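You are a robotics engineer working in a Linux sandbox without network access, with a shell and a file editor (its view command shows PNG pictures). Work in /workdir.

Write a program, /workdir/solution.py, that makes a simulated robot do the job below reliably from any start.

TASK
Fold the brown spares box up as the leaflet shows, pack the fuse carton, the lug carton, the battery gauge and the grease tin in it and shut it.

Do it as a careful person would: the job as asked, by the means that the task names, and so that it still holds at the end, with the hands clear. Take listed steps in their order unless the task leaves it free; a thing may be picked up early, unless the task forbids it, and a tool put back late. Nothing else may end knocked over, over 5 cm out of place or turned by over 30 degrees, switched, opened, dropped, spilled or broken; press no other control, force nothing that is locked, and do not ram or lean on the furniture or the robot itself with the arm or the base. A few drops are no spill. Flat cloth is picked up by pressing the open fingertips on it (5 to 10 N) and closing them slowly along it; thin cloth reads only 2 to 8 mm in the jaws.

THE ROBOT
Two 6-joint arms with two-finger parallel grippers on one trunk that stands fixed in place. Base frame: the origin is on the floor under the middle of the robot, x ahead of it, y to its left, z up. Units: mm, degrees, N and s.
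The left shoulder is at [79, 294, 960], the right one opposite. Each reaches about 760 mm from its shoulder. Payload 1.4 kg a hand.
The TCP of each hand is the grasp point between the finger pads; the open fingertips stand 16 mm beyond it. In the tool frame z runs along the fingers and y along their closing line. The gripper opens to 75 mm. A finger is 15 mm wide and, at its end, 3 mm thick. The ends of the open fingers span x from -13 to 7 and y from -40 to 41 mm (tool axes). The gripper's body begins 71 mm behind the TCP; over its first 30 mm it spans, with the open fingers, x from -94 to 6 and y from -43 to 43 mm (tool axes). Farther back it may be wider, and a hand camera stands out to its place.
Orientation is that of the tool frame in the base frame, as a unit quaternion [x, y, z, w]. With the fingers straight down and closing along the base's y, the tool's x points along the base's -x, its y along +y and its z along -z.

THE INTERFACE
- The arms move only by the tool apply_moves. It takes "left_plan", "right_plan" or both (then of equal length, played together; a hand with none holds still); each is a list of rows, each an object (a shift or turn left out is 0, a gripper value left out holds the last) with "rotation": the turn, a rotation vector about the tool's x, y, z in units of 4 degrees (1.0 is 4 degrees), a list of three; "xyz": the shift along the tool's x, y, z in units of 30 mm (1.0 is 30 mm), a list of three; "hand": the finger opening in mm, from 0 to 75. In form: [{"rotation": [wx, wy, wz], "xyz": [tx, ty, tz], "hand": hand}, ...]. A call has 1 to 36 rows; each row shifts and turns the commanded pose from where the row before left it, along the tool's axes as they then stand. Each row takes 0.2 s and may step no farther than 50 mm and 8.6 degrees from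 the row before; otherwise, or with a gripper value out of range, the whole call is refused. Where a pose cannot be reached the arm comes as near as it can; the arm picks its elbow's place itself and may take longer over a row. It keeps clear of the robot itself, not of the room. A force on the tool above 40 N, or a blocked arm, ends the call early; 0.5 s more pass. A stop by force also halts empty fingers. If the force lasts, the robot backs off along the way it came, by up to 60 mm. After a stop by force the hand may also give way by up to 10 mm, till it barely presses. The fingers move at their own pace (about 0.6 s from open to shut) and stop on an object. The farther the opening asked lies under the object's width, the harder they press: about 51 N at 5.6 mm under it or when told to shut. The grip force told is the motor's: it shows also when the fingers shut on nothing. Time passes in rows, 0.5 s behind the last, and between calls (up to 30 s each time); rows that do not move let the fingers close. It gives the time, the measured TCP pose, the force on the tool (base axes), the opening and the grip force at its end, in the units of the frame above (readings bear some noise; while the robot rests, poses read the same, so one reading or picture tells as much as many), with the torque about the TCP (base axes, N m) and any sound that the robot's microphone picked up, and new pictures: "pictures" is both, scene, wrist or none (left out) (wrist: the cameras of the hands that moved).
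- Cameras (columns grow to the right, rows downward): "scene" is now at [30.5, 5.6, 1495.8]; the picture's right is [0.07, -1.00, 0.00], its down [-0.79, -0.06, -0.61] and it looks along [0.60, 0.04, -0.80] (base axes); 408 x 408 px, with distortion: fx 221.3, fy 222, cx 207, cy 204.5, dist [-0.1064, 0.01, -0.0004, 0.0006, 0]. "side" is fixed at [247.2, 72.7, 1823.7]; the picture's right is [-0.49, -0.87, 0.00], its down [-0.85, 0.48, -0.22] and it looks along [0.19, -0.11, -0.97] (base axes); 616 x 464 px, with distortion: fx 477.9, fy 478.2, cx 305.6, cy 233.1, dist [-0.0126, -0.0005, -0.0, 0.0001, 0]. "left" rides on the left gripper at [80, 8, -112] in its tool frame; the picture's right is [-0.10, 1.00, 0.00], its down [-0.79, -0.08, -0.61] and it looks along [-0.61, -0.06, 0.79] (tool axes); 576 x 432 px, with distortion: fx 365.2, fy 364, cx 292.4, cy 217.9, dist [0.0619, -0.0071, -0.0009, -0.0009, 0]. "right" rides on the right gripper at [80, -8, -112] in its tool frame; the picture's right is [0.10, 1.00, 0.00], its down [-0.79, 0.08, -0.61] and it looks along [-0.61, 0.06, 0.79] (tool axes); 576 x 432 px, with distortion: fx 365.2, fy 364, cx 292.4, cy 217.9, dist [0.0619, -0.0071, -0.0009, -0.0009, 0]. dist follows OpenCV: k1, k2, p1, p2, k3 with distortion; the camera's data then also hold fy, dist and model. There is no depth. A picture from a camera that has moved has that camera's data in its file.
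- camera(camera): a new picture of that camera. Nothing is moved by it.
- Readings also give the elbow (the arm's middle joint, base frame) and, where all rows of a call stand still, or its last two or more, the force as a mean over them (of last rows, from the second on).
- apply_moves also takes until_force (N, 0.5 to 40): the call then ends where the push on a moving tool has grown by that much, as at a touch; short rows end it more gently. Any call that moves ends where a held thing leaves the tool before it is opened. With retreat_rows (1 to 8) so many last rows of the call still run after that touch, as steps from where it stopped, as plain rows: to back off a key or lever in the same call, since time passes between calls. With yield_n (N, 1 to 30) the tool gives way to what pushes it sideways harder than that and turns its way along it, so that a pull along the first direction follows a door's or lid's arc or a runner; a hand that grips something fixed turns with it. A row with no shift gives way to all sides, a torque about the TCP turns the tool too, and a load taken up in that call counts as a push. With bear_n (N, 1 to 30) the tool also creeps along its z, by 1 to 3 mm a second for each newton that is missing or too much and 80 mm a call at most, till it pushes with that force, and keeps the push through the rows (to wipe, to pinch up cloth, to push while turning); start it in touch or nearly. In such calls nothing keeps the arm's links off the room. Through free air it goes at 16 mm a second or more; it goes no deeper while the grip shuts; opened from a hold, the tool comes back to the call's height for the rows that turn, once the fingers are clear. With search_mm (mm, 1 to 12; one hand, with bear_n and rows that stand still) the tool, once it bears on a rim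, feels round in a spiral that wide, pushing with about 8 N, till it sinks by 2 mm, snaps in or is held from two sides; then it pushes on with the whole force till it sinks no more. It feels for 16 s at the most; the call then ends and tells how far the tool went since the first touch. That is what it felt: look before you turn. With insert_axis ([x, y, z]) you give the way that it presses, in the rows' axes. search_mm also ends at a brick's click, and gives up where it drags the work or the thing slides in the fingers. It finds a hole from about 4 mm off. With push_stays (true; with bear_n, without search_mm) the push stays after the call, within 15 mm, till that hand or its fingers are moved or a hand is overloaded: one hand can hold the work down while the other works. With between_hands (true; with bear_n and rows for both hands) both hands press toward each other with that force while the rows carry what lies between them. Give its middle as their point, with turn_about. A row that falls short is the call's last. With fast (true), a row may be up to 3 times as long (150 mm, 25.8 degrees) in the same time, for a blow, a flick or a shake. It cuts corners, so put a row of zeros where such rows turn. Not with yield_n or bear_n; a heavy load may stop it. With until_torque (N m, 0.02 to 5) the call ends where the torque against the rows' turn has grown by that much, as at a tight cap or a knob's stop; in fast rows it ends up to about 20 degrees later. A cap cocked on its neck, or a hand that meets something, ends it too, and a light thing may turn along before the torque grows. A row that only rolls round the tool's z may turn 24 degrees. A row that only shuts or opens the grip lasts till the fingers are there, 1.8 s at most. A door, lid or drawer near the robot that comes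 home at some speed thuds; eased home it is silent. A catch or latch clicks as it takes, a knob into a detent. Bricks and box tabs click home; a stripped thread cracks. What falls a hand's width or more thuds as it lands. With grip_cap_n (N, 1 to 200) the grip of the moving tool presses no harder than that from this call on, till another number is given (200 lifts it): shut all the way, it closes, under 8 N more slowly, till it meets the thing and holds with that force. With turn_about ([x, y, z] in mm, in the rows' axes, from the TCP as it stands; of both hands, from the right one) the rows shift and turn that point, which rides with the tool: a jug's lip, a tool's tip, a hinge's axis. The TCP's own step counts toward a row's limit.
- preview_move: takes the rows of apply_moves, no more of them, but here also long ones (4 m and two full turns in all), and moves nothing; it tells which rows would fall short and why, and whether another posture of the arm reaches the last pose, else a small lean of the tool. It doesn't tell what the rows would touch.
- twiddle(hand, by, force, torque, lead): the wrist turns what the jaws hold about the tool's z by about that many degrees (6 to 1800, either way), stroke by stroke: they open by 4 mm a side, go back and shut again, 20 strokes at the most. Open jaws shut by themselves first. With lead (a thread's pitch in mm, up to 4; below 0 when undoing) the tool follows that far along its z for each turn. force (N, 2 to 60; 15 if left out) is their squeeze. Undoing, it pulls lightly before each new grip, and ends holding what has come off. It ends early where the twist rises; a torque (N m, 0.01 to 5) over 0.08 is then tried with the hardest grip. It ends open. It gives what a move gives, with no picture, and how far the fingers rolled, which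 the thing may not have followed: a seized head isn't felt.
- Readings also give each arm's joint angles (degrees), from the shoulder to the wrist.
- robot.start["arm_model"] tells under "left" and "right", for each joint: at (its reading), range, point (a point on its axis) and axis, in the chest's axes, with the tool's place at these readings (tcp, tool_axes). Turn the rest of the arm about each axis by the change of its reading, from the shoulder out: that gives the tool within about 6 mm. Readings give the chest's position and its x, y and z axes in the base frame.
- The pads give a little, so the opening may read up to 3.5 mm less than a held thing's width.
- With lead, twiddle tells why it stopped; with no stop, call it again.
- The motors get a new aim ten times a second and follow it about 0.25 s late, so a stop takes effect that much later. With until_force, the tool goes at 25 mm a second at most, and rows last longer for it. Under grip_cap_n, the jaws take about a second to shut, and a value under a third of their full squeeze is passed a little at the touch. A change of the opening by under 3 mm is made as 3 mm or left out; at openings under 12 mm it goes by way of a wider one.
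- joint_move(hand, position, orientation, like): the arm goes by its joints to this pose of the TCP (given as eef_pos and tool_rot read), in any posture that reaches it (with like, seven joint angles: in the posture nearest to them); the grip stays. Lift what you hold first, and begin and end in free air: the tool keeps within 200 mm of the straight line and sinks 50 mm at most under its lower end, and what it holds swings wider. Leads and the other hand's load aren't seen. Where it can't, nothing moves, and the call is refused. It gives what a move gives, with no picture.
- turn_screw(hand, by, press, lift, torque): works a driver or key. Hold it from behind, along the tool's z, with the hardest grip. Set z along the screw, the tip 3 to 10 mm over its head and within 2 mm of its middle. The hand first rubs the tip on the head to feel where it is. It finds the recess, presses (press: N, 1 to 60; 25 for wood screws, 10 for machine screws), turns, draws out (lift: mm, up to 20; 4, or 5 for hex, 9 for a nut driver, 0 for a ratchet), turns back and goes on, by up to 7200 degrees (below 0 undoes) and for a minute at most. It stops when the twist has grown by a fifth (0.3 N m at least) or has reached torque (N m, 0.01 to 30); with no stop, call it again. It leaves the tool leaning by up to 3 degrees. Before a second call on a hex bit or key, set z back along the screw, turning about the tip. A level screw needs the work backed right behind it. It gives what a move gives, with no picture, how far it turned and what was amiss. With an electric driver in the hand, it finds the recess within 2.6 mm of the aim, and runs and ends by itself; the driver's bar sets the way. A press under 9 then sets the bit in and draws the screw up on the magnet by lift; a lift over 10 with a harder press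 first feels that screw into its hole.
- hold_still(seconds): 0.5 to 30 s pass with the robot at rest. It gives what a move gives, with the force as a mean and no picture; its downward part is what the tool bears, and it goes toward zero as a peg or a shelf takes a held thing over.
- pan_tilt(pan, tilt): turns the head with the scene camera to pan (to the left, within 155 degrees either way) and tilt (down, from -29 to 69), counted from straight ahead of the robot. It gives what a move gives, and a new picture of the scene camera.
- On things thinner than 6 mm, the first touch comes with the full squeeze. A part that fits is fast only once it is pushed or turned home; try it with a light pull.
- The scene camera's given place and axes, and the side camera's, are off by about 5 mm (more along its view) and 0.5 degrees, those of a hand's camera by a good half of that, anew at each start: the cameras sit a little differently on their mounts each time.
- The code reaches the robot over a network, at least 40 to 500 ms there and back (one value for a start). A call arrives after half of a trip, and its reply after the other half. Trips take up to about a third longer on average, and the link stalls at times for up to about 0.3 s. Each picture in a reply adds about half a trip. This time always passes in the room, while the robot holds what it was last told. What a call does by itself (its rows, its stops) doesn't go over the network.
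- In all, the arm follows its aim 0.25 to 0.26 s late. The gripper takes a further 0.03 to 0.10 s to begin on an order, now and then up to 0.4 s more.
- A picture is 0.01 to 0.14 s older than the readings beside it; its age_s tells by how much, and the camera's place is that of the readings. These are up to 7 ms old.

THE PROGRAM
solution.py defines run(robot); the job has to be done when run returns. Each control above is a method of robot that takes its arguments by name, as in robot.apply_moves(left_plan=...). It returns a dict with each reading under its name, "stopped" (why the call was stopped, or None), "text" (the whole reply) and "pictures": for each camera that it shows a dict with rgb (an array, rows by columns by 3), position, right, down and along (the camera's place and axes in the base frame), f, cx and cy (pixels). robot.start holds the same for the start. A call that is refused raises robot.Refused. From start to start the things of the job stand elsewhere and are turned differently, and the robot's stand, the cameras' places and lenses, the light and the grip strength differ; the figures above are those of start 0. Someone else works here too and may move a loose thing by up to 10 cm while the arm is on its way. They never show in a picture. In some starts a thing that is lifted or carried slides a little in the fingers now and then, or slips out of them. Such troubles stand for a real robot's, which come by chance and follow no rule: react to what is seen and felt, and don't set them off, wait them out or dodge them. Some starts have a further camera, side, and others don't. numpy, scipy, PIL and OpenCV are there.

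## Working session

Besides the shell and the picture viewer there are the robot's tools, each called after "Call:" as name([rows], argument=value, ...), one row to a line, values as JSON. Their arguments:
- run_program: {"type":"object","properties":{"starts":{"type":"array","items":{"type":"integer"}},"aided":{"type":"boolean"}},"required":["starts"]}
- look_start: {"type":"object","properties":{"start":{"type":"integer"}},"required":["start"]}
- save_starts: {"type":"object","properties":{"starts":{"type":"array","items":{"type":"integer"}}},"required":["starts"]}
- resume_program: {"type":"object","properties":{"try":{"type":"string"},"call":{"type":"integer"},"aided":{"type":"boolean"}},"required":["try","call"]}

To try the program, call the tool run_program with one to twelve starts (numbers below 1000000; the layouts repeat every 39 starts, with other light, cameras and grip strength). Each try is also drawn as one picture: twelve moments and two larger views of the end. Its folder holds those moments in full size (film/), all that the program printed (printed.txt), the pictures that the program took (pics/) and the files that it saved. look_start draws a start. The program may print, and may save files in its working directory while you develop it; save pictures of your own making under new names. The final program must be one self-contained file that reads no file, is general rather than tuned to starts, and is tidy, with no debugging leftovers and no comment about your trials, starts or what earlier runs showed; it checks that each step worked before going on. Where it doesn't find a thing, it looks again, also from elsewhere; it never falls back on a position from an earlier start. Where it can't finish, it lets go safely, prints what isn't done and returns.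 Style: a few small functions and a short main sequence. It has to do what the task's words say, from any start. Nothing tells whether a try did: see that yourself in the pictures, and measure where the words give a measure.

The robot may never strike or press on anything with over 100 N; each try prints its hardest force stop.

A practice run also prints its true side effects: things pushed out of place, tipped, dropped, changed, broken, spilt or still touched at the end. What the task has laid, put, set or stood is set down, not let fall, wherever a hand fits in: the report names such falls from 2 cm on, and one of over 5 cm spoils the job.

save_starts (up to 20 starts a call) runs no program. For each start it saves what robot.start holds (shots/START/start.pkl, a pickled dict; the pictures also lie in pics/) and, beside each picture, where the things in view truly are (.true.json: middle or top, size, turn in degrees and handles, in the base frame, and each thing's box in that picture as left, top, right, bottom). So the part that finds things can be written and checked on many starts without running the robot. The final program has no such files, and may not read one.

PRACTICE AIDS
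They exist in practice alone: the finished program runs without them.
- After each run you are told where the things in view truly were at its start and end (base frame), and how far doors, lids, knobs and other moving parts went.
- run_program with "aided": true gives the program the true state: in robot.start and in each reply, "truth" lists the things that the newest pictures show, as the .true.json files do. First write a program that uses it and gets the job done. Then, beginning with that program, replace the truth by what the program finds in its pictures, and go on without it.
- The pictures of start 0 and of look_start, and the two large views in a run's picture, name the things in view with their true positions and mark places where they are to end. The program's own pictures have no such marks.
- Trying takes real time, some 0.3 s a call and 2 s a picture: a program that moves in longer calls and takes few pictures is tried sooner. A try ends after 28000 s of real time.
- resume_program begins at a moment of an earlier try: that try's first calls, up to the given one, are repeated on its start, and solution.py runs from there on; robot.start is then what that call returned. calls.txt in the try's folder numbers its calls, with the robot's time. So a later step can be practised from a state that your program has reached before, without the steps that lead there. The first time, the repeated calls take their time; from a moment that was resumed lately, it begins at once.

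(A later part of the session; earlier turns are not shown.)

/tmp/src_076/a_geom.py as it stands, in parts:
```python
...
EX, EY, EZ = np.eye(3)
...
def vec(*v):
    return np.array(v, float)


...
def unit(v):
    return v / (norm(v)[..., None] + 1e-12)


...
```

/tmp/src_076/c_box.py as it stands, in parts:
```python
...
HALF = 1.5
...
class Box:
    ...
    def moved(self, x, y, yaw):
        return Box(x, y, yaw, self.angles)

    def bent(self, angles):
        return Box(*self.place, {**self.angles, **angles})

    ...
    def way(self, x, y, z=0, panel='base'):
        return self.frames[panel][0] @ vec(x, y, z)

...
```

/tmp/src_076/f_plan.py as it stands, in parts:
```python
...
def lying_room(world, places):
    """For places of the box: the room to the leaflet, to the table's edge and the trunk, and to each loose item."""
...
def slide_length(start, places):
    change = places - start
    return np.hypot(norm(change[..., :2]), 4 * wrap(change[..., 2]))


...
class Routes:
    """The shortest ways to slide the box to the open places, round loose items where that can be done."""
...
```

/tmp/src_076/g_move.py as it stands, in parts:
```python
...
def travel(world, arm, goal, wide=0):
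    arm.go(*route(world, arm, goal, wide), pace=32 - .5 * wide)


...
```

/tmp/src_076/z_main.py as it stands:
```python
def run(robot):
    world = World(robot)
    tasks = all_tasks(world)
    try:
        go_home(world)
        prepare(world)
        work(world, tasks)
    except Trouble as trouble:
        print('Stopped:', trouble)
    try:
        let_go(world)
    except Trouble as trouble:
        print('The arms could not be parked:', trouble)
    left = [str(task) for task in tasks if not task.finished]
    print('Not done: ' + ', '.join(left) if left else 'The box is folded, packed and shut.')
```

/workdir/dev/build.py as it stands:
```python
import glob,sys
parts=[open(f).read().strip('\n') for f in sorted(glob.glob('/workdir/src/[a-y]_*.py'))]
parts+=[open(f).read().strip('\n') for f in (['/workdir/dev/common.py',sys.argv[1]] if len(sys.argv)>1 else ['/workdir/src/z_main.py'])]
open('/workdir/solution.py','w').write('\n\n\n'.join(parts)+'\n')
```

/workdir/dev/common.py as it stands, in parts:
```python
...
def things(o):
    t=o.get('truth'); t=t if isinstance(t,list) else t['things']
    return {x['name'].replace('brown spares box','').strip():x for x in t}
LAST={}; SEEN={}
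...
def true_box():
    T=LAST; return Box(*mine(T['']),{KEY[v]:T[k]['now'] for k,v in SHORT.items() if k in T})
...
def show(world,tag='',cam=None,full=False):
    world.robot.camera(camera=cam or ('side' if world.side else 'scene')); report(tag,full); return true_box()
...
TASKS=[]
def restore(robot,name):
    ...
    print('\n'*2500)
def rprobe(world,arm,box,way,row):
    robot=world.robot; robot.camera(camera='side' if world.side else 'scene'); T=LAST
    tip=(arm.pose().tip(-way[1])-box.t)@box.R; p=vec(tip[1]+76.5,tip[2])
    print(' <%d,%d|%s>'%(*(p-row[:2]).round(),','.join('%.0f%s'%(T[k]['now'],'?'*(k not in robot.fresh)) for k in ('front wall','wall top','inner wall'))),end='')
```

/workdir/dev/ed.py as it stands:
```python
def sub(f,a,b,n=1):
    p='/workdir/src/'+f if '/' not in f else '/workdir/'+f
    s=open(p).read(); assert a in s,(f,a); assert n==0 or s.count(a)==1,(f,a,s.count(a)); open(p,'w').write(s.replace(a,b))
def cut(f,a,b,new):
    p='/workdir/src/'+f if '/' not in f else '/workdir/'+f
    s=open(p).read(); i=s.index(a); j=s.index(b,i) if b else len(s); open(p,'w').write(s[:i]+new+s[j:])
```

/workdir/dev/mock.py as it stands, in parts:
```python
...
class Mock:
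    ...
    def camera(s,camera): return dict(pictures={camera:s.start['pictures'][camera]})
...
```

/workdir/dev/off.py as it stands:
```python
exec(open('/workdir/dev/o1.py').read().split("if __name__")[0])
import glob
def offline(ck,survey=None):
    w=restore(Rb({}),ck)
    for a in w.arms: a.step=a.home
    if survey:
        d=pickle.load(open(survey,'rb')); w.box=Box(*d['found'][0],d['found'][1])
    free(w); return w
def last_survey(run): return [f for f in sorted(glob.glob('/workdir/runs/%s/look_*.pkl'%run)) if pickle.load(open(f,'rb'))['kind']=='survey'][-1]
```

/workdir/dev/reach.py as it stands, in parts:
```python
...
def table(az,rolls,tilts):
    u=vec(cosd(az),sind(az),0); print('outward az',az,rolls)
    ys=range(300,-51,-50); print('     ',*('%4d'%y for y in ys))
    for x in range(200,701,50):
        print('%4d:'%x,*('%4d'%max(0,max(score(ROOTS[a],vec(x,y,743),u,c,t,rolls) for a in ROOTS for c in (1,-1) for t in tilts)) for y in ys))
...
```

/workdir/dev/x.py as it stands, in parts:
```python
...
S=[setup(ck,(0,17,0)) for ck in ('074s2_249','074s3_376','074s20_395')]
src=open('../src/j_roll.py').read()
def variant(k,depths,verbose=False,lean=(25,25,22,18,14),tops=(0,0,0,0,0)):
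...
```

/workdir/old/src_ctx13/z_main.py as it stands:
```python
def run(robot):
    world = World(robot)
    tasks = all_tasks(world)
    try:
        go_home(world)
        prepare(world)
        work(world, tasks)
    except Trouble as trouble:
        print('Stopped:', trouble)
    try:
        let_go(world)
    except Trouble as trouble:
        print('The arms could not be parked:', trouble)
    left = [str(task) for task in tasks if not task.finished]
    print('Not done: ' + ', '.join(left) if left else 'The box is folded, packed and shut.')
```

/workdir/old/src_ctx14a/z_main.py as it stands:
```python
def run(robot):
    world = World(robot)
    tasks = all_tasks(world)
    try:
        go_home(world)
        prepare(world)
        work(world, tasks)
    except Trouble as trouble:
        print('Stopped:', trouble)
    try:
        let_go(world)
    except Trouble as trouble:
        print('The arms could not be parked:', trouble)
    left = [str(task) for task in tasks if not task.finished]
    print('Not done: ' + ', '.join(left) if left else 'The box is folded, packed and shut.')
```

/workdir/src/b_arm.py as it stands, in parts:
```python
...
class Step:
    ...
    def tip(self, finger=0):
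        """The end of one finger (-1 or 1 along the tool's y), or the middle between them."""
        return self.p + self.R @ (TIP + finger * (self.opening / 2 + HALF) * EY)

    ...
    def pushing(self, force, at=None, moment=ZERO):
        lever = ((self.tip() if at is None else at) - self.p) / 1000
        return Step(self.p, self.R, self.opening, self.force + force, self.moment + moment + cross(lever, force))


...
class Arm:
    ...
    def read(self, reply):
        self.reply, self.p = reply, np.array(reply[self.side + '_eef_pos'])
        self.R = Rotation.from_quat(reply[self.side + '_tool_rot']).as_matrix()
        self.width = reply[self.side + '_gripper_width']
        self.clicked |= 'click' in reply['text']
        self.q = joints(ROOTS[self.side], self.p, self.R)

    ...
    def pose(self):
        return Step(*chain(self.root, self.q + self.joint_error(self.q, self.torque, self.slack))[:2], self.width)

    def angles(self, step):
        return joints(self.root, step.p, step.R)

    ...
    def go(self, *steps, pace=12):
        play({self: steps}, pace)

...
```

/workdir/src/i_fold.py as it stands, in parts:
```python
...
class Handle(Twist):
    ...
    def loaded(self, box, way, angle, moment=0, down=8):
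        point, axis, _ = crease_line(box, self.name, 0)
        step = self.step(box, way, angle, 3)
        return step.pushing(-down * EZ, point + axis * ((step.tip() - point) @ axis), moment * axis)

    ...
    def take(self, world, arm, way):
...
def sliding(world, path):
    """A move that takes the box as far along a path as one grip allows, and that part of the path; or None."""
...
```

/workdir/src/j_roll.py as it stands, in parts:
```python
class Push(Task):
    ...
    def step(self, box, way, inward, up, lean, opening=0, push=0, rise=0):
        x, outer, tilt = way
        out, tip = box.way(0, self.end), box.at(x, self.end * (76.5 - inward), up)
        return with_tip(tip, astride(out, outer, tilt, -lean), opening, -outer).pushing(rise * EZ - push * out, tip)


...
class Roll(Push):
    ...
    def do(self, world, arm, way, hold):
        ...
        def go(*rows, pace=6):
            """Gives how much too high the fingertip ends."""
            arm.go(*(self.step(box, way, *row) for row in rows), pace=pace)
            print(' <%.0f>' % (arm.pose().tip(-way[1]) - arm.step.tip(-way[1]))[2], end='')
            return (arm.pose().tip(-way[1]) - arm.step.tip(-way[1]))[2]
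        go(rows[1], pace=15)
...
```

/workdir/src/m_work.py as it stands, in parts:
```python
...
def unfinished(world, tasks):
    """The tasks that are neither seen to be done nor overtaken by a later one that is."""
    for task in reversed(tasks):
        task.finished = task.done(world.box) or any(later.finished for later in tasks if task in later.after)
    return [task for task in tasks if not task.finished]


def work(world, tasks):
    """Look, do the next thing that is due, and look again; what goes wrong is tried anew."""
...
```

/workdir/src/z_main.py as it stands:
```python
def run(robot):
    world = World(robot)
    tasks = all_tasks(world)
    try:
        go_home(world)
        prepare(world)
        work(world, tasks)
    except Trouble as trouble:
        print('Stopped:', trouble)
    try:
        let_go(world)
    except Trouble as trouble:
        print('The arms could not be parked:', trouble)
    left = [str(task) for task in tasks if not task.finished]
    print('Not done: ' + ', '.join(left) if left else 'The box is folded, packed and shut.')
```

View /workdir/runs/077_start48/film.png

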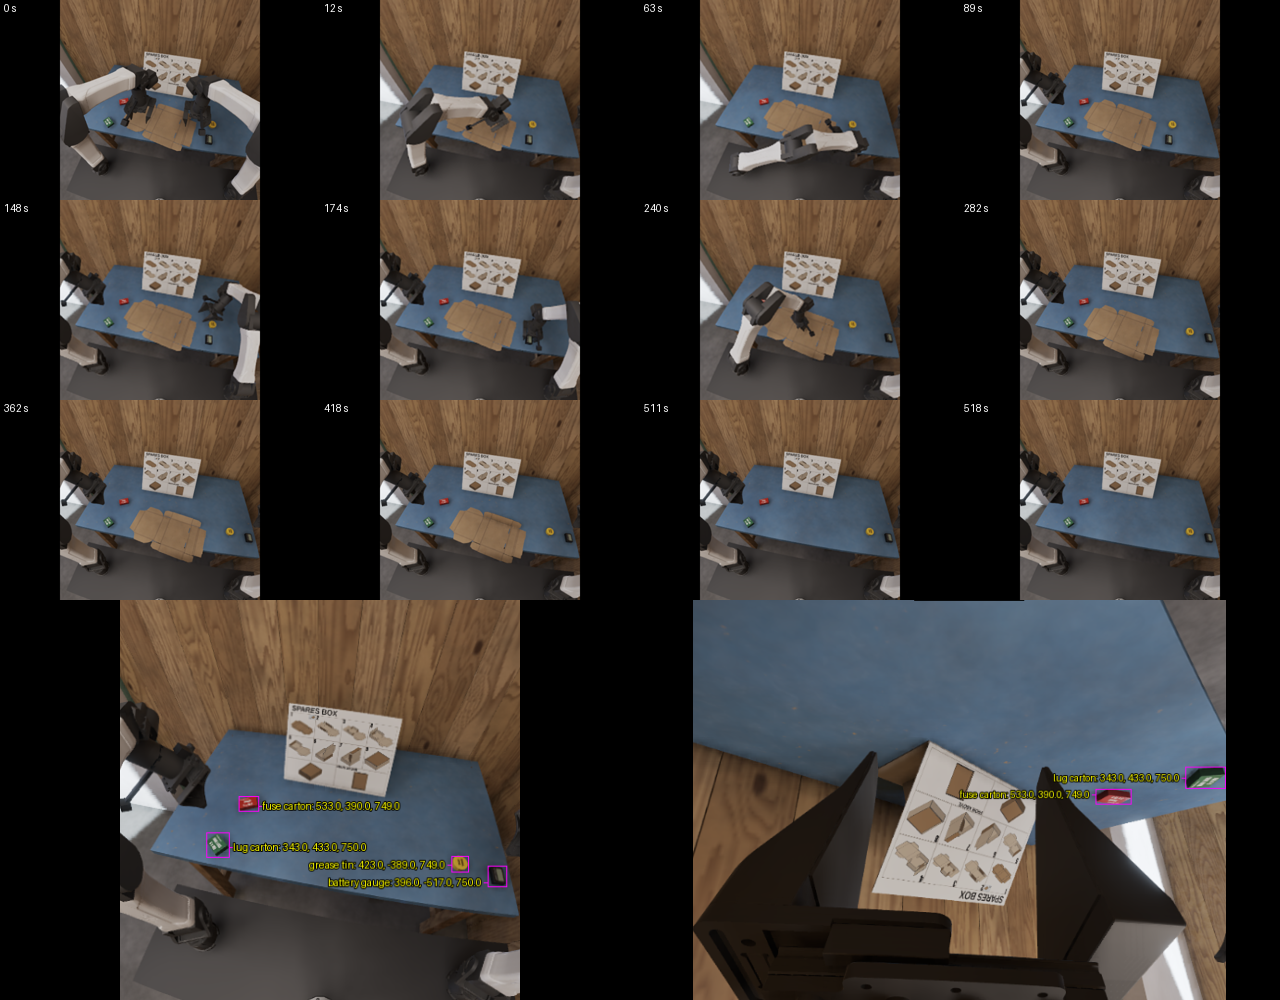

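```bash
cd /workdir && sed -n 201,215p runs/077_start48/calls.txt; ls runs/077_start48 | head -50 | tr '\n' ' '; cat > dev/x1.py <<'EOF'
exec(open('/workdir/dev/off.py').read())
w=offline('077s48_201'); print(w.box.place, w.table.edge, w.heading)
P=unfinished(w,TASKS)
path=None
routes=Routes(w); k=np.argmin(slide_length(vec(425,80,150),routes.places)); 
for kk in (1,k):
    path=routes.path(kk); print(path.round())
    r=sliding(w,path)
    if r:
        m,part=r; a=m.args; handle,arm,way=a[1:4]; print(len(part),arm.side,way)
        for p in part:
            s=handle.loaded(w.box.moved(*p),way,89,0,1); print(p.round(),arm.angles(s).round(), [x.round() for x in lying_room(w,p[None])[:2]])
EOF
cd dev; OMP_NUM_THREADS=1 python3 x1.py
```

```text
201 457.4 s camera
202 484.6 s apply_moves
203 484.8 s camera
204 487.1 s apply_moves
205 488.9 s apply_moves
206 490.8 s apply_moves
207 498.8 s apply_moves
208 501.2 s apply_moves
209 502.6 s apply_moves
210 504.2 s apply_moves
211 505.7 s apply_moves
212 510.0 s apply_moves
213 511.2 s joint_move
214 511.3 s camera
215 511.6 s camera
calls.txt film film.png look_0063.pkl look_0078.pkl look_0094.pkl look_0096.pkl look_0104.pkl look_0120.pkl look_0122.pkl look_0130.pkl look_0132.pkl look_0144.pkl look_0146.pkl look_0158.pkl look_0160.pkl look_0172.pkl look_0174.pkl look_0186.pkl look_0188.pkl look_0201.pkl look_0203.pkl look_0219.pkl pics printed.txt solution.py (np.float64(341.67837923357223), np.float64(-32.22243956041377), np.float64(-11.655922529941197)) 270.0 [array([381.3,  80.1, 198.3])]
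[[342. -32. -12.]
 [343. -23.  -4.]
 [344. -11.   4.]
 [346.   4.  11.]
 [349.  21.  18.]
 [355.  38.  25.]
 [364.  51.  32.]
 [373.  60.  40.]
 [383.  68.  47.]
 [393.  79.  54.]
 [402.  90.  62.]
 [412.  98.  69.]
 [423. 101.  77.]
 [432. 101.  85.]
 [439. 101.  93.]
 [443. 101. 101.]
 [445. 101. 109.]
 [445. 101. 118.]
 [444. 101. 126.]
 [442. 101. 134.]
 [436. 101. 143.]
 [428. 101. 151.]
 [418. 101. 159.]
 [407. 101. 167.]
 [397. 100. 175.]
 [389.  97. 183.]
 [384.  90. 190.]
 [381.  80. 198.]]
22 left (array([117.5, -30. ]), 30, -1)
[342. -32. -12.] [-42.  60.  63.  42. -26.  56.] [array([134.]), array([17.])]
[343. -23.  -4.] [-40.  55.  72.  35. -24.  50.] [array([165.]), array([18.])]
[344. -11.   4.] [-37.  51.  80.  29. -23.  44.] [array([158.]), array([19.])]
[346.   4.  11.] [-35.  47.  88.  23. -21.  40.] [array([144.]), array([18.])]
[349.  21.  18.] [-32.  43.  95.  18. -19.  35.] [array([133.]), array([14.])]
[355.  38.  25.] [-29.  41. 100.  15. -18.  32.] [array([120.]), array([14.])]
[364.  51.  32.] [-26.  39. 104.  12. -16.  28.] [array([100.]), array([17.])]
[373.  60.  40.] [-24.  37. 106.   9. -14.  23.] [array([81.]), array([21.])]
[383.  68.  47.] [-22.  36. 109.   7. -11.  18.] [array([65.]), array([25.])]
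[393.  79.  54.] [-20.  35. 111.   5.  -9.  14.] [array([53.]), array([31.])]
[402.  90.  62.] [-18.  34. 114.   3.  -6.   9.] [array([44.]), array([24.])]
[412.  98.  69.] [-16.  33. 116.   2.  -3.   4.] [array([38.]), array([20.])]
[423. 101.  77.] [-16.  32. 117.   1.   0.  -3.] [array([34.]), array([15.])]
[432. 101.  85.] [-16.  31. 118.   1.   4. -10.] [array([35.]), array([2.])]
[439. 101.  93.] [-16.  30. 119.   1.   9. -17.] [array([19.]), array([7.])]
[443. 101. 101.] [-18.  29. 121.   2.  13. -26.] [array([8.]), array([29.])]
[445. 101. 109.] [-19.  28. 123.   4.  17. -35.] [array([3.]), array([18.])]
[445. 101. 118.] [-21.  27. 124.   8.  22. -45.] [array([3.]), array([10.])]
[444. 101. 126.] [-24.  26. 124.  12.  25. -56.] [array([9.]), array([23.])]
[442. 101. 134.] [-26.  26. 124.  18.  28. -68.] [array([18.]), array([46.])]
[436. 101. 143.] [-29.  26. 123.  25.  30. -81.] [array([27.]), array([53.])]
[428. 101. 151.] [-33.  27. 122.  32.  30. -94.] [array([41.]), array([69.])]
[[342. -32. -12.]
 [343. -23.  -4.]
 [344. -12.   4.]
 [346.   3.  11.]
 [349.  20.  18.]
 [355.  37.  25.]
 [363.  50.  32.]
 [372.  59.  39.]
 [382.  68.  46.]
 [392.  78.  53.]
 [401.  88.  61.]
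 [411.  97.  68.]
 [421. 101.  75.]
 [430. 101.  83.]
 [438. 101.  91.]
 [443. 100.  99.]
 [444.  94. 107.]
 [445.  84. 114.]
 [445.  73. 122.]
 [444.  65. 130.]
 [440.  62. 137.]
 [434.  61. 145.]
 [425.  61. 153.]]
23 left (array([117.5, -30. ]), 30, -1)
[342. -32. -12.] [-42.  60.  63.  42. -26.  56.] [array([134.]), array([17.])]
[343. -23.  -4.] [-40.  55.  72.  35. -24.  50.] [array([165.]), array([18.])]
[344. -12.   4.] [-37.  51.  80.  29. -23.  44.] [array([158.]), array([19.])]
[346.   3.  11.] [-35.  47.  88.  23. -21.  40.] [array([145.]), array([18.])]
[349.  20.  18.] [-32.  43.  95.  19. -19.  36.] [array([133.]), array([14.])]
[355.  37.  25.] [-29.  41. 100.  15. -18.  32.] [array([121.]), array([14.])]
[363.  50.  32.] [-26.  39. 103.  12. -16.  28.] [array([102.]), array([16.])]
[372.  59.  39.] [-24.  37. 106.   9. -14.  23.] [array([83.]), array([20.])]
[382.  68.  46.] [-22.  36. 109.   7. -11.  19.] [array([67.]), array([25.])]
[392.  78.  53.] [-20.  35. 111.   5.  -9.  14.] [array([55.]), array([30.])]
[401.  88.  61.] [-18.  34. 113.   3.  -7.  10.] [array([45.]), array([25.])]
[411.  97.  68.] [-16.  33. 115.   2.  -4.   5.] [array([39.]), array([20.])]
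[421. 101.  75.] [-16.  32. 117.   1.  -0.  -1.] [array([35.]), array([19.])]
[430. 101.  83.] [-16.  31. 118.   1.   4.  -8.] [array([35.]), array([3.])]
[438. 101.  91.] [-16.  30. 119.   1.   8. -16.] [array([23.]), array([4.])]
[443. 100.  99.] [-18.  29. 121.   2.  12. -24.] [array([10.]), array([23.])]
[444.  94. 107.] [-20.  29. 122.   4.  17. -33.] [array([3.]), array([20.])]
[445.  84. 114.] [-23.  28. 122.   8.  21. -44.] [array([1.]), array([7.])]
[445.  73. 122.] [-27.  29. 120.  13.  25. -55.] [array([3.]), array([17.])]
[444.  65. 130.] [-30.  29. 119.  20.  28. -67.] [array([10.]), array([41.])]
[440.  62. 137.] [-33.  30. 117.  27.  29. -79.] [array([17.]), array([50.])]
[434.  61. 145.] [-36.  31. 116.  34.  30. -92.] [array([29.]), array([68.])]
[425.  61. 153.] [ -39.   32.  114.   40.   29. -105.] [array([43.]), array([86.])]
```

```bash
cd /workdir && cat > dev/t30.py <<'EOF'
def trial(robot):
    w=restore(robot,'077s48_201'); path=Routes(w).path(1); m,part=sliding(w,path); handle,arm,way=m.args[1:4]; path=part
    robot.pan_tilt(pan=0,tilt=69)
    box=handle.take(w,arm,way) if False else None
    travel(w,arm,handle.step(w.box,way,82,55,45)); w.look=lambda arm:w.box
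    box = handle.take(w, arm, way).bent({handle.name: 88})
    boxes = [box.moved(*p) for p in path + np.linspace(vec(*box.place) - path[0], 0, len(path))]
    steps=[handle.loaded(b, way, 89, 0, 1).pushing(.8 * unit(b.t - a.t)) for a, b in zip(boxes, boxes[1:])]
    arm.go(*steps[:8],pace=18)
    for s,b in zip(steps[8:18],boxes[9:]):
        arm.go(s,pace=18); robot.camera(camera='right'); t=show(w,cam='scene'); print(vec(*b.place).round(),vec(*t.place).round(),(arm.q-arm.wish).round(),(arm.pose().tip()-arm.step.tip()).round(),LAST['']['centre'])
        if abs(arm.q-arm.wish).max()>15: break
EOF
python3 dev/build.py dev/t30.py
```

```text
(no output)
```

Call:
resume_program(try="077_start48", call=201, aided=true)

```text
start 48: the program ran to its end; ended at 501 s after 37 calls; force stops 0; side effects: spares right side is still touched; picture: runs/078_start48/film.png
truly, at the start (base frame, mm): brown spares box middle [408.0, 29.0, 741.0], turned -13.0 degrees; fuse carton middle [533.0, 390.0, 749.0], turned -64.0 degrees; brown spares box inside top [409.0, 31.0, 743.0], turned -13.0 degrees; lug carton middle [343.0, 433.0, 750.0], turned -126.0 degrees; battery gauge middle [345.0, -242.0, 750.0], turned 178.0 degrees; grease tin middle [457.0, -271.0, 749.0], turned -176.0 degrees; brown spares box inner wall middle [375.0, -122.0, 741.0], turned to 0.0 degrees (shut 90.0, open 0.0); brown spares box wall top middle [380.0, -96.0, 741.0], turned to -0.0 degrees (shut 90.0, open 0.0); brown spares box left front ear middle [268.0, -45.0, 741.0], turned to -0.0 degrees (shut 90.0, open 0.0); brown spares box front wall middle [386.0, -69.0, 741.0], turned to -0.0 degrees (shut 90.0, open 0.0); brown spares box left back ear middle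 [312.0, 153.0, 741.0], turned to 0.0 degrees (shut 90.0, open 0.0); brown spares box left lid wing middle [344.0, 247.0, 741.0], turned to 0.0 degrees (shut 90.0, open 0.0); brown spares box left side middle [290.0, 55.0, 741.0], turned to 0.0 degrees (shut 90.0, open 0.0); brown spares box back wall middle [430.0, 127.0, 741.0], turned to -0.0 degrees (shut 90.0, open 0.0); brown spares box right front ear middle [504.0, -97.0, 741.0], turned to -0.0 degrees (shut 90.0, open 0.0); brown spares box lid middle [451.0, 221.0, 741.0], turned to 0.0 degrees (shut 90.0, open 0.0)
truly, at the end (base frame, mm): brown spares box middle [446.0, 98.0, 742.0], turned 125.0 degrees; fuse carton middle [533.0, 390.0, 749.0], turned -64.0 degrees; brown spares box inside top [445.0, 97.0, 743.0], turned 125.0 degrees; lug carton middle [343.0, 433.0, 750.0], turned -126.0 degrees; battery gauge middle [396.0, -517.0, 750.0], turned -180.0 degrees; grease tin middle [423.0, -389.0, 749.0], turned -176.0 degrees; brown spares box right side middle [390.0, 176.0, 766.0], turned to 89.9 degrees (shut 90.0, open 0.0); brown spares box right front ear middle [465.0, 244.0, 766.0], turned to -23.5 degrees (shut 90.0, open 0.0); brown spares box right back ear middle [304.0, 128.0, 765.0], turned to -23.8 degrees (shut 90.0, open 0.0); brown spares box front wall middle [528.0, 156.0, 742.0], turned to 0.4 degrees (shut 90.0, open 0.0); brown spares box wall top middle [551.0, 172.0, 742.0], turned to 0.0 degrees (shut 90.0, open 0.0); brown spares box back wall middle [364.0, 39.0, 742.0], turned to 0.0 degrees (shut 90.0, open 0.0); brown spares box inner wall middle [573.0, 187.0, 742.0], turned to -0.0 degrees (shut 90.0, open 0.0); brown spares box left side middle [516.0, -1.0, 742.0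], turned to 0.1 degrees (shut 90.0, open 0.0); brown spares box right lid wing middle [220.0, 72.0, 742.0], turned to 0.2 degrees (shut 90.0, open 0.0); brown spares box left front ear middle [599.0, 59.0, 742.0], turned to 0.3 degrees (shut 90.0, open 0.0)
truly, parts that move: brown spares box inner wall turns from 90 (shut) to 0 (open) degrees: 0 at the start, 0 to 0 on the way, -0 at the end; brown spares box wall top turns from 90 (shut) to 0 (open) degrees: -0 at the start, -0 to -0 on the way, 0 at the end; brown spares box left front ear turns from 90 (shut) to 0 (open) degrees: -0 at the start, -0 to 0.3 on the way, 0.3 at the end; brown spares box front wall turns from 90 (shut) to 0 (open) degrees: -0 at the start, -0 to 0.7 on the way, 0.4 at the end; brown spares box left back ear turns from 90 (shut) to 0 (open) degrees: 0 at the start, 0 to 0.3 on the way, 0.3 at the end; brown spares box left lid wing turns from 90 (shut) to 0 (open) degrees: 0 at the start, 0 to 0.1 on the way, 0.1 at the end; brown spares box left side turns from 90 (shut) to 0 (open) degrees: 0 at the start, 0 to 0.2 on the way, 0.1 at the end; brown spares box back wall turns from 90 (shut) to 0 (open) degrees: -0 at the start, -0.2 to 1.3 on the way, 0 at the end
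```

```bash
cd /workdir && dev/q 078 48 200; ls runs/078_start48/pics | tail -8; cat dev/mm.py
```

```text
 [400,77,54 rfe=-24 rbe=-24 rs=90][393 79 54.] [393 81 54.] [ 0 1 -0 0 0 1.] [-2 4 -5.] [400.0, 77.0, 742.0]
 [410,87,61][402 90 62.] [403 91 61.] [ 0 1 -0 0 0 1.] [-1 3 -5.] [410.0, 87.0, 742.0]
 [420,95,69][412 98 69.] [413 99 69.] [ 0 1 0 -0 1 0.] [-1 4 -4.] [420.0, 95.0, 742.0]
 [431,98,76 tilt1][423 101 77.] [424 103 76.] [ 0 1 0 -0 0 1.] [-1 2 -4.] [431.0, 98.0, 742.0]
 [441,99,84 tilt1][432 101 85.] [434 104 84.] [ 0 0 0 -1 0 1.] [ 0 3 -3.] [441.0, 99.0, 743.0]
 [450,97,92 tilt1][439 101 93.] [443 102 92.] [ 0 1 -1 -0 -0 1.] [ 3 0 -3.] [450.0, 97.0, 743.0]
 [453,96,100 tilt1][443 101 101.] [446 101 100.] [-0 1 -0 -1 0 1.] [ 2 -1 -2.] [453.0, 96.0, 743.0]
 [455,96,109 tilt1][445 101 109.] [448 101 109.] [ 0 1 -0 -0 -0 0.] [ 2 -0 -2.] [455.0, 96.0, 743.0]
 [455,96,117 tilt1][445 101 118.] [448 101 117.] [-0 1 -1 -0 -0 0.] [ 2 -1 -2.] [455.0, 96.0, 743.0]
 [446,98,125][444 101 126.] [439 103 125.] [ 0 0 0 0 -0 1.] [-4 1 -4.] [446.0, 98.0, 741.0]
271_right.json
271_right.png
272_scene.json
272_scene.png
274_right.json
274_right.png
275_scene.json
275_scene.png
import sys,glob,cv2,numpy as np,os
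# mm.py run first last cams cols [scale]  : pictures whose call number lies in the range
a=sys.argv[1:]; run=glob.glob(f'/workdir/runs/{a[0]}')[0]; fs=sorted(glob.glob(f'{run}/pics/*.png'),key=lambda f:int(os.path.basename(f).split('_')[0]))
fs=[f for f in fs if int(a[1])<=int(os.path.basename(f).split('_')[0])<=int(a[2]) and any(c in os.path.basename(f) for c in a[3].split(','))]
cols=int(a[4]); sc=float(a[5]) if len(a)>5 else 1; ims=[]
for f in fs:
    im=cv2.imread(f)
    if len(a)>9 and ('scene' in f or 'side' in f): im=cv2.resize(im[int(a[6]):int(a[7]),int(a[8]):int(a[9])],None,fx=2.2,fy=2.2,interpolation=cv2.INTER_CUBIC)
    im=cv2.resize(im,None,fx=sc,fy=sc,interpolation=cv2.INTER_CUBIC if sc>1 else cv2.INTER_AREA); cv2.putText(im,os.path.basename(f)[:-4],(2,12),0,.45,(0,255,255),1); ims.append(im)
h=max(i.shape[0] for i in ims);w=max(i.shape[1] for i in ims)
ims=[cv2.copyMakeBorder(i,0,h-i.shape[0],0,w-i.shape[1],0) for i in ims]
while len(ims)%cols: ims.append(ims[0]*0)
cv2.imwrite('/tmp/m.png',np.vstack([np.hstack(ims[i:i+cols]) for i in range(0,len(ims),cols)])); print([os.path.basename(f) for f in fs])
```

```bash
cd /workdir && cat > dev/t31.py <<'EOF'
def trial(robot):
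    robot.pan_tilt(pan=0,tilt=69); o=robot.camera(camera='right'); o=robot.camera(camera='scene'); print({k:(v['centre'],v.get('now'),v.get('yaw')) for k,v in things(o).items() if k in('','lid','lid flap','back wall','left lid wing','right lid wing','left side','right side')})
    s=robot.start; print({k:v for k,v in s.items() if k.startswith('left')})
EOF
python3 dev/build.py dev/t31.py
```

```text
(no output)
```

Call:
resume_program(try="077_start48", call=208, aided=true)

```text
start 48: the program ran to its end; ended at 503 s after 3 calls; force stops 0; side effects: spares right side is still touched; spares left back ear is still touched; picture: runs/079_start48/film.png
truly, at the start (base frame, mm): brown spares box middle [408.0, 29.0, 741.0], turned -13.0 degrees; fuse carton middle [533.0, 390.0, 749.0], turned -64.0 degrees; brown spares box inside top [409.0, 31.0, 743.0], turned -13.0 degrees; lug carton middle [343.0, 433.0, 750.0], turned -126.0 degrees; battery gauge middle [345.0, -242.0, 750.0], turned 178.0 degrees; grease tin middle [457.0, -271.0, 749.0], turned -176.0 degrees; brown spares box inner wall middle [375.0, -122.0, 741.0], turned to 0.0 degrees (shut 90.0, open 0.0); brown spares box wall top middle [380.0, -96.0, 741.0], turned to -0.0 degrees (shut 90.0, open 0.0); brown spares box left front ear middle [268.0, -45.0, 741.0], turned to -0.0 degrees (shut 90.0, open 0.0); brown spares box front wall middle [386.0, -69.0, 741.0], turned to -0.0 degrees (shut 90.0, open 0.0); brown spares box left back ear middle [312.0, 153.0, 741.0], turned to 0.0 degrees (shut 90.0, open 0.0); brown spares box left lid wing middle [344.0, 247.0, 741.0], turned to 0.0 degrees (shut 90.0, open 0.0); brown spares box left side middle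 [290.0, 55.0, 741.0], turned to 0.0 degrees (shut 90.0, open 0.0); brown spares box back wall middle [430.0, 127.0, 741.0], turned to -0.0 degrees (shut 90.0, open 0.0); brown spares box right front ear middle [504.0, -97.0, 741.0], turned to -0.0 degrees (shut 90.0, open 0.0); brown spares box lid middle [451.0, 221.0, 741.0], turned to 0.0 degrees (shut 90.0, open 0.0)
truly, at the end (base frame, mm): brown spares box middle [252.0, 55.0, 761.0], turned 45.0 degrees; fuse carton middle [533.0, 390.0, 749.0], turned -64.0 degrees; brown spares box inside top [251.0, 56.0, 763.0], turned 45.0 degrees; lug carton middle [343.0, 433.0, 750.0], turned -126.0 degrees; battery gauge middle [396.0, -517.0, 750.0], turned -180.0 degrees; grease tin middle [423.0, -389.0, 749.0], turned -176.0 degrees; brown spares box right side middle [324.0, 121.0, 785.0], turned to 87.6 degrees (shut 90.0, open 0.0); brown spares box right front ear middle [397.0, 52.0, 766.0], turned to -5.3 degrees (shut 90.0, open 0.0); brown spares box right back ear middle [263.0, 196.0, 802.0], turned to -23.8 degrees (shut 90.0, open 0.0); brown spares box front wall middle [323.0, -15.0, 744.0], turned to 4.4 degrees (shut 90.0, open 0.0); brown spares box wall top middle [343.0, -34.0, 742.0], turned to 3.8 degrees (shut 90.0, open 0.0); brown spares box back wall middle [182.0, 124.0, 778.0], turned to -3.7 degrees (shut 90.0, open 0.0); brown spares box inner wall middle [362.0, -53.0, 742.0], turned to 2.3 degrees (shut 90.0, open 0.0); brown spares box left side middle [167.0, -31.0, 757.0], turned to -9.8 degrees (shut 90.0, open 0.0); brown spares box right lid wing middle [189.0, 272.0, 786.0], turned to 0.2 degrees (shut 90.0, open 0.0); brown spares box left front ear middle [239.0, -102.0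, 741.0], turned to 4.9 degrees (shut 90.0, open 0.0)
truly, parts that move: brown spares box inner wall turns from 90 (shut) to 0 (open) degrees: 0 at the start, 0 to 2.3 on the way, 2.3 at the end; brown spares box wall top turns from 90 (shut) to 0 (open) degrees: -0 at the start, -0 to 3.8 on the way, 3.8 at the end; brown spares box left front ear turns from 90 (shut) to 0 (open) degrees: -0 at the start, -0 to 4.9 on the way, 4.9 at the end; brown spares box front wall turns from 90 (shut) to 0 (open) degrees: -0 at the start, -0 to 4.8 on the way, 4.4 at the end; brown spares box left back ear turns from 90 (shut) to 0 (open) degrees: 0 at the start, 0 to 0.3 on the way, 0.3 at the end; brown spares box left lid wing turns from 90 (shut) to 0 (open) degrees: 0 at the start, 0 to 0.1 on the way, 0.1 at the end; brown spares box left side turns from 90 (shut) to 0 (open) degrees: 0 at the start, -9.9 to 0.1 on the way, -9.8 at the end; brown spares box back wall turns from 90 (shut) to 0 (open) degrees: -0 at the start, -3.7 to -0 on the way, -3.7 at the end
```

```bash
cd /workdir && cat > dev/t32.py <<'EOF'
CK={50:'077s50_375',52:'077s52_336',46:'077s46_348',59:'077s59_401',40:'077s40_331',43:'077s43_511',44:'077s44_429',20:'076s20_473',0:'076s0_417'}
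def rprobe(world,arm,box,way):
    robot=world.robot; o=arm.reply; robot.camera(camera='side' if world.side else 'scene'); T=LAST; b=true_box(); s=arm.pose()
    at=lambda p:((p-b.t)@b.R+76.5*EY)[1:].round()
    print('\n  %d'%robot.n,','.join('%.0f%s'%(T[k]['now'],'?'*(k not in robot.fresh)) for k in ('front wall','wall top','inner wall')),'in',at(s.tip(-way[1])),'out',at(s.tip(way[1])),'cmd',at(arm.step.tip(-way[1])),
      'lean%.0f'%np.degrees(np.arcsin(s.R[:,2]@b.R[:,1])),'w%.1f g%.0f'%(arm.width,o[arm.side+'_gripper_force']),'F',(vec(*o[arm.side+'_force'])@b.R).round(),'tab',at(b.at(50,-180.7,HALF,'inner')),'z%.0f'%T['']['centre'][2],T['']['tilt'],end='')
def trial(robot):
    w=restore(robot,CK[int(os.getcwd().split('start')[1])]); count=[0]
    def limited(world,move,f=note):
        f(world,move); assert isinstance(move.args[1],Roll) and len(move.args[1].tried)<1
    globals()['note']=limited; w.auto=False
    work(w,TASKS)
EOF
cd dev; python3 - <<'EOF'
from ed import *
sub('j_roll.py',"            print(' <%.0f>' % (arm.pose().tip(-way[1]) - arm.step.tip(-way[1]))[2], end='')\n","            rprobe(world, arm, box, way)\n")
s=open('common.py').read(); i=s.index('def rprobe'); t=open('t32.py').read(); a=t.index('def rprobe'); b=t.index('def trial')
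open('common.py','w').write(s[:i]+t[a:b]); open('t32.py','w').write(t[:a]+t[b:])
EOF
cd ..; python3 dev/build.py dev/t32.py
```

```text
(no output)
```

Call:
resume_program(try="077_start52", call=336, aided=true)

```text
start 52: the program ran to its end; ended at 1062 s after 43 calls; force stops 0; side effects: none; picture: runs/080_start52/film.png
truly, at the start (base frame, mm): brown spares box middle [367.0, 98.0, 741.0], turned -157.0 degrees; fuse carton middle [278.0, 399.0, 749.0], turned 85.0 degrees; brown spares box inside top [367.0, 96.0, 743.0], turned -157.0 degrees; lug carton middle [536.0, 266.0, 750.0], turned -102.0 degrees; battery gauge middle [533.0, -243.0, 750.0], turned -172.0 degrees; grease tin middle [256.0, -155.0, 749.0], turned -76.0 degrees; brown spares box right back ear middle [294.0, -41.0, 741.0], turned to 0.0 degrees (shut 90.0, open 0.0); brown spares box wall top middle [317.0, 216.0, 741.0], turned to -0.0 degrees (shut 90.0, open 0.0); brown spares box front wall middle [328.0, 191.0, 741.0], turned to -0.0 degrees (shut 90.0, open 0.0); brown spares box inner wall middle [307.0, 241.0, 741.0], turned to 0.0 degrees (shut 90.0, open 0.0); brown spares box right lid wing middle [342.0, -128.0, 741.0], turned to 0.0 degrees (shut 90.0, open 0.0); brown spares box right front ear middle [216.0, 146.0, 741.0], turned to -0.0 degrees (shut 90.0, open 0.0); brown spares box right side middle [255.0, 51.0, 741.0], turned to 0.0 degrees (shut 90.0, open 0.0); brown spares box back wall middle [405.0, 5.0, 741.0], turned to -0.0 degrees (shut 90.0, open 0.0); brown spares box left front ear middle [438.0, 239.0, 741.0], turned to -0.0 degrees (shut 90.0, open 0.0); brown spares box lid middle [442.0, -83.0, 741.0], turned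 to 0.0 degrees (shut 90.0, open 0.0)
truly, at the end (base frame, mm): brown spares box middle [390.0, 106.0, 741.0], turned 174.0 degrees; fuse carton middle [278.0, 399.0, 749.0], turned 85.0 degrees; brown spares box inside top [390.0, 105.0, 743.0], turned 174.0 degrees; lug carton middle [287.0, 607.0, 750.0], turned 61.0 degrees; battery gauge middle [533.0, -243.0, 750.0], turned -172.0 degrees; grease tin middle [389.0, -516.0, 749.0], turned -167.0 degrees; brown spares box wall top middle [398.0, 179.0, 790.0], turned to 82.8 degrees (shut 90.0, open 0.0); brown spares box right front ear middle [331.0, 187.0, 766.0], turned to 89.6 degrees (shut 90.0, open 0.0); brown spares box front wall middle [398.0, 183.0, 766.0], turned to 89.4 degrees (shut 90.0, open 0.0); brown spares box inner wall middle [398.0, 176.0, 767.0], turned to 96.3 degrees (shut 90.0, open 0.0); brown spares box lid flap middle [359.0, -179.0, 742.0], turned to 0.1 degrees (shut 90.0, open 0.0); brown spares box left front ear middle [465.0, 172.0, 765.0], turned to 89.6 degrees (shut 90.0, open 0.0); brown spares box right side middle [294.0, 117.0, 766.0], turned to 89.8 degrees (shut 90.0, open 0.0); brown spares box left side middle [486.0, 96.0, 766.0], turned to 90.5 degrees (shut 90.0, open 0.0); brown spares box lid middle [369.0, -89.0, 742.0], turned to -0.1 degrees (shut 90.0, open 0.0); brown spares box left lid wing middle [478.0, -104.0, 742.0], turned to 0.4 degrees (shut 90.0, open 0.0)
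truly, parts that move: brown spares box right back ear turns from 90 (shut) to 0 (open) degrees: 0 at the start, -41.6 to 153.9 on the way, 84.8 at the end; brown spares box wall top turns from 90 (shut) to 0 (open) degrees: -0 at the start, -0 to 98.1 on the way, 82.8 at the end; brown spares box front wall turns from 90 (shut) to 0 (open) degrees: -0 at the start, -0.3 to 90.7 on the way, 89.4 at the end; brown spares box inner wall turns from 90 (shut) to 0 (open) degrees: 0 at the start, -0.2 to 110.8 on the way, 96.3 at the end; brown spares box right lid wing turns from 90 (shut) to 0 (open) degrees: 0 at the start, 0 to 0.2 on the way, 0.2 at the end; brown spares box right front ear turns from 90 (shut) to 0 (open) degrees: -0 at the start, -41.2 to 154.1 on the way, 89.6 at the end; brown spares box right side turns from 90 (shut) to 0 (open) degrees: 0 at the start, 0 to 151.9 on the way, 89.8 at the end; brown spares box back wall turns from 90 (shut) to 0 (open) degrees: -0 at the start, -2.1 to 4.3 on the way, 0.1 at the end
```

Call:
resume_program(try="077_start50", call=375, aided=true)

```text
start 50: the program ran to its end; ended at 1071 s after 33 calls; force stops 0; side effects: none; picture: runs/081_start50/film.png
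truly, at the start (base frame, mm): brown spares box middle [385.0, 181.0, 741.0], turned -148.0 degrees; fuse carton middle [408.0, 466.0, 749.0], turned -50.0 degrees; brown spares box inside top [385.0, 180.0, 743.0], turned -148.0 degrees; lug carton middle [289.0, 441.0, 750.0], turned 53.0 degrees; battery gauge middle [357.0, -307.0, 750.0], turned -119.0 degrees; grease tin middle [282.0, -63.0, 749.0], turned 32.0 degrees; brown spares box right back ear middle [336.0, 32.0, 741.0], turned to 0.0 degrees (shut 90.0, open 0.0); brown spares box right side middle [282.0, 117.0, 741.0], turned to 0.0 degrees (shut 90.0, open 0.0); brown spares box right lid wing middle [397.0, -46.0, 741.0], turned to 0.0 degrees (shut 90.0, open 0.0); brown spares box inner wall middle [302.0, 312.0, 741.0], turned to 0.0 degrees (shut 90.0, open 0.0); brown spares box wall top middle [316.0, 290.0, 741.0], turned to -0.0 degrees (shut 90.0, open 0.0); brown spares box back wall middle [438.0, 96.0, 741.0], turned to -0.0 degrees (shut 90.0, open 0.0); brown spares box front wall middle [331.0, 266.0, 741.0], turned to -0.0 degrees (shut 90.0, open 0.0); brown spares box lid middle [489.0, 15.0, 741.0], turned to 0.0 degrees (shut 90.0, open 0.0); brown spares box right front ear middle [228.0, 204.0, 741.0], turned to -0.0 degrees (shut 90.0, open 0.0); brown spares box left front ear middle [432.0, 332.0, 741.0], turned to -0.0 degrees (shut 90.0, open 0.0)
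truly, at the end (base frame, mm): brown spares box middle [456.0, -12.0, 741.0], turned 19.0 degrees; fuse carton middle [291.0, 627.0, 749.0], turned 61.0 degrees; brown spares box inside top [456.0, -10.0, 743.0], turned 19.0 degrees; lug carton middle [358.0, 561.0, 750.0], turned 1.0 degrees; battery gauge middle [357.0, -307.0, 750.0], turned -119.0 degrees; grease tin middle [416.0, 691.0, 749.0], turned 62.0 degrees; brown spares box lid flap middle [363.0, 260.0, 742.0], turned to 0.1 degrees (shut 90.0, open 0.0); brown spares box lid middle [392.0, 174.0, 742.0], turned to -0.0 degrees (shut 90.0, open 0.0); brown spares box right lid wing middle [496.0, 213.0, 742.0], turned to 0.2 degrees (shut 90.0, open 0.0); brown spares box left lid wing middle [287.0, 141.0, 742.0], turned to 0.3 degrees (shut 90.0, open 0.0); brown spares box left front ear middle [416.0, -103.0, 766.0], turned to 89.6 degrees (shut 90.0, open 0.0); brown spares box back wall middle [423.0, 84.0, 742.0], turned to 0.0 degrees (shut 90.0, open 0.0); brown spares box wall top middle [480.0, -81.0, 790.0], turned to 79.9 degrees (shut 90.0, open 0.0); brown spares box right back ear middle [497.0, 82.0, 765.0], turned to 84.9 degrees (shut 90.0, open 0.0); brown spares box left back ear middle [366.0, 37.0, 766.0], turned to 85.2 degrees (shut 90.0, open 0.0); brown spares box front wall middle [481.0, -84.0, 766.0], turned to 89.5 degrees (shut 90.0, open 0.0)
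truly, parts that move: brown spares box right back ear turns from 90 (shut) to 0 (open) degrees: 0 at the start, -54.5 to 153.7 on the way, 84.9 at the end; brown spares box right side turns from 90 (shut) to 0 (open) degrees: 0 at the start, 0 to 153.5 on the way, 90.4 at the end; brown spares box right lid wing turns from 90 (shut) to 0 (open) degrees: 0 at the start, 0 to 0.2 on the way, 0.2 at the end; brown spares box inner wall turns from 90 (shut) to 0 (open) degrees: 0 at the start, -0.2 to 103.7 on the way, 99.1 at the end; brown spares box wall top turns from 90 (shut) to 0 (open) degrees: -0 at the start, -0 to 97.9 on the way, 79.9 at the end; brown spares box back wall turns from 90 (shut) to 0 (open) degrees: -0 at the start, -2.9 to 1.7 on the way, 0 at the end; brown spares box front wall turns from 90 (shut) to 0 (open) degrees: -0 at the start, -0.3 to 90.7 on the way, 89.5 at the end; brown spares box lid turns from 90 (shut) to 0 (open) degrees: 0 at the start, -0.2 to 2.2 on the way, -0 at the end
```

```bash
cd /workdir && dev/q 080 52 200; dev/q 081 50 200
```

```text
 [388,106,174 iw=2 wt=18 rfe=85 lfe=82 rbe=85 lbe=85 rs=88 ls=89] {lfe=87}
339 t982 rolling the front wall over l [0 1 0] [25 45 3.] L0,-2 L1,-1
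 347 0,18,2 in [-119 8.] out [-121 7.] cmd [-118 10.] lean25 w0.0 g46 F [0 0 1.] tab [-101 20.] z741 0
 349 90,44,11 in [29 73.] out [-21 62.] cmd [27 77.] lean12 w47.5 g0 F [-0 -1 5.] tab [45 83.] z741 0
 351 91,98,33 in [34 25.] out [-13 26.] cmd [31 26.] lean-1 w43.6 g0 F [ 2 -1 6.] tab [44 16.] z741 0
 353 91,91,68 in [21 23.] out [-2 25.] cmd [ 9 17.] lean-5 w20.0 g44 F [ 4 -10 8.] tab [24 3.] z743 1
 355 91,87,74 in [22 29.] out [-2 34.] cmd [ 8 17.] lean-14 w21.6 g54 F [ 4 -11 18.] tab [23 3.] z747 4
 357 91,86,76 in [20 18.] out [-7 27.] cmd [ 8 17.] lean-17 w25.7 g25 F [ 1 -8 13.] tab [23 3.] z741 0
 359 91,85,77 in [20 18.] out [-8 27.] cmd [ 8 17.] lean-18 w26.4 g17 F [ 1 -6 14.] tab [22 3.] z741 0
 361 91,84,77 in [20 20.] out [-4 23.] cmd [ 8 17.] lean-8 w21.3 g10 F [-3 -1 4.] tab [22 3.] z741 0
 363 90,69,111 in [10 21.] out [-3 22.] cmd [ 8 17.] lean-7 w10.3 g45 F [ 2 -6 9.] tab [6 3.] z741 0 *click
 365 91,83,97 in [11 19.] out [-7 24.] cmd [ 8 17.] lean-17 w15.0 g59 F [ 3 -11 16.] tab [6 1.] z741 0
 367 90,83,97 in [11 18.] out [-7 24.] cmd [ 8 17.] lean-18 w16.3 g26 F [ 2 -7 13.] tab [6 1.] z741 0
 369 90,84,97 in [11 18.] out [-8 24.] cmd [ 8 17.] lean-20 w17.4 g17 F [ 2 -5 13.] tab [6 1.] z741 0
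 371 90,83,96 in [ 9 13.] out [-27 26.] cmd [10 17.] lean-20 w35.0 g0 F [-1 1 -1.] tab [7 1.] z741 0
 373 89,83,96 in [11 73.] out [-27 73.] cmd [10 75.] lean0 w35.0 g0 F [-2 0 -1.] tab [7 1.] z741 0 [iw=96 wt=83 fw=89 rfe=90 lfe=90 rs=90]
 f(world,move); assert isinstance(move.args[1],Roll) and len(move.args[1].tried)<1
AssertionError
 [455,-10,19 iw=2 wt=25 rfe=81 lfe=86 rbe=85 lbe=85 rs=89 ls=88] {lfe=102}
378 t1015 rolling the front wall over r [ 0 -1 -15] [-25 45 3.] L0,1 L-1,1
 386 -0,25,2 in [-112 10.] out [-115 9.] cmd [-115 10.] lean24 w0.0 g45 F [-0 1 1.] tab [-98 27.] z741 0
 388 91,46,9 in [28 70.] out [-21 60.] cmd [29 77.] lean11 w47.6 g0 F [-3 -3 1.] tab [46 82.] z741 0
 390 90,98,35 in [39 20.] out [-8 21.] cmd [33 26.] lean-1 w43.7 g0 F [-2 -1 5.] tab [43 15.] z741 0
 392 91,81,82 in [20 21.] out [-1 23.] cmd [11 17.] lean-5 w17.9 g41 F [-4 -9 7.] tab [21 3.] z743 2
 394 91,77,104 in [11 16.] out [-8 23.] cmd [10 17.] lean-18 w16.5 g50 F [-5 -9 14.] tab [6 2.] z741 0
 396 90,78,102 in [11 16.] out [-8 23.] cmd [10 17.] lean-18 w16.8 g26 F [-1 -7 12.] tab [6 2.] z741 0 *click
 398 90,80,101 in [11 16.] out [-8 23.] cmd [10 17.] lean-19 w17.6 g16 F [-1 -6 13.] tab [6 2.] z741 0
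 400 90,80,99 in [15 21.] out [-20 34.] cmd [12 17.] lean-19 w34.7 g0 F [ 2 1 -1.] tab [7 2.] z741 0
 402 90,80,99 in [14 75.] out [-24 75.] cmd [12 75.] lean-0 w34.7 g0 F [ 7 2 -0.] tab [7 2.] z741 0 [iw=99 wt=80 fw=90 rfe=90 lfe=90 ls=90]
 f(world,move); assert isinstance(move.args[1],Roll) and len(move.args[1].tried)<1
AssertionError
```

```bash
cd /workdir && dev/q 077 59 230 | sed -n '/raising the back/,$p' | head -8; ls runs/077_start59/pics | tail -12; python3 dev/mm.py 077_start59 752 761 left,scene 3 .75
```

```text
611 t1646 raising the back wall l [0 1 0] [ 0 -10 3.] L0,1 L-1,0 [rbe=88 lbe=88 bw=21 lid=8] {bw=38}
627 t1690 ASIDE lug carton [416 512 0.] look_at [-19 2 178.] 0.48 again: the lug carton is not where it was [rbe=90] {bw=38}
636 t1707 ASIDE lug carton [416 512 0.] look_at [-18 2 177.] 0.48 again: the lug carton is not where it was [] {bw=38}
645 t1723 ASIDE lug carton [416 512 0.] look_at [-20 2 0.] 0.50 again: the lug carton is not where it was [] {bw=38}
654 t1739 ASIDE lug carton [416 512 0.] look_at [-19 2 0.] 0.48 again: the lug carton is not where it was [] {e4,-2,-0 bw=38}
663 t1754 ASIDE lug carton [416 512 0.] look_at [-29 -5 94.] 0.54 again: the lug carton is not where it was [] {bw=38}
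672 t1770 ASIDE lug carton [416 512 0.] look_at [-27 -4 88.] 0.51 again: the lug carton is not where it was [] {bw=38}
681 t1786 ASIDE lug carton [416 512 0.] look_at [-20 6 181.] 0.50 again: the lug carton is not where it was [] {bw=38}
760_left.json
760_left.png
761_right.json
761_right.png
763_left.json
763_left.png
768_scene.json
768_scene.png
769_left.json
769_left.png
770_right.json
770_right.png
['754_left.png', '759_scene.png', '760_left.png']
```

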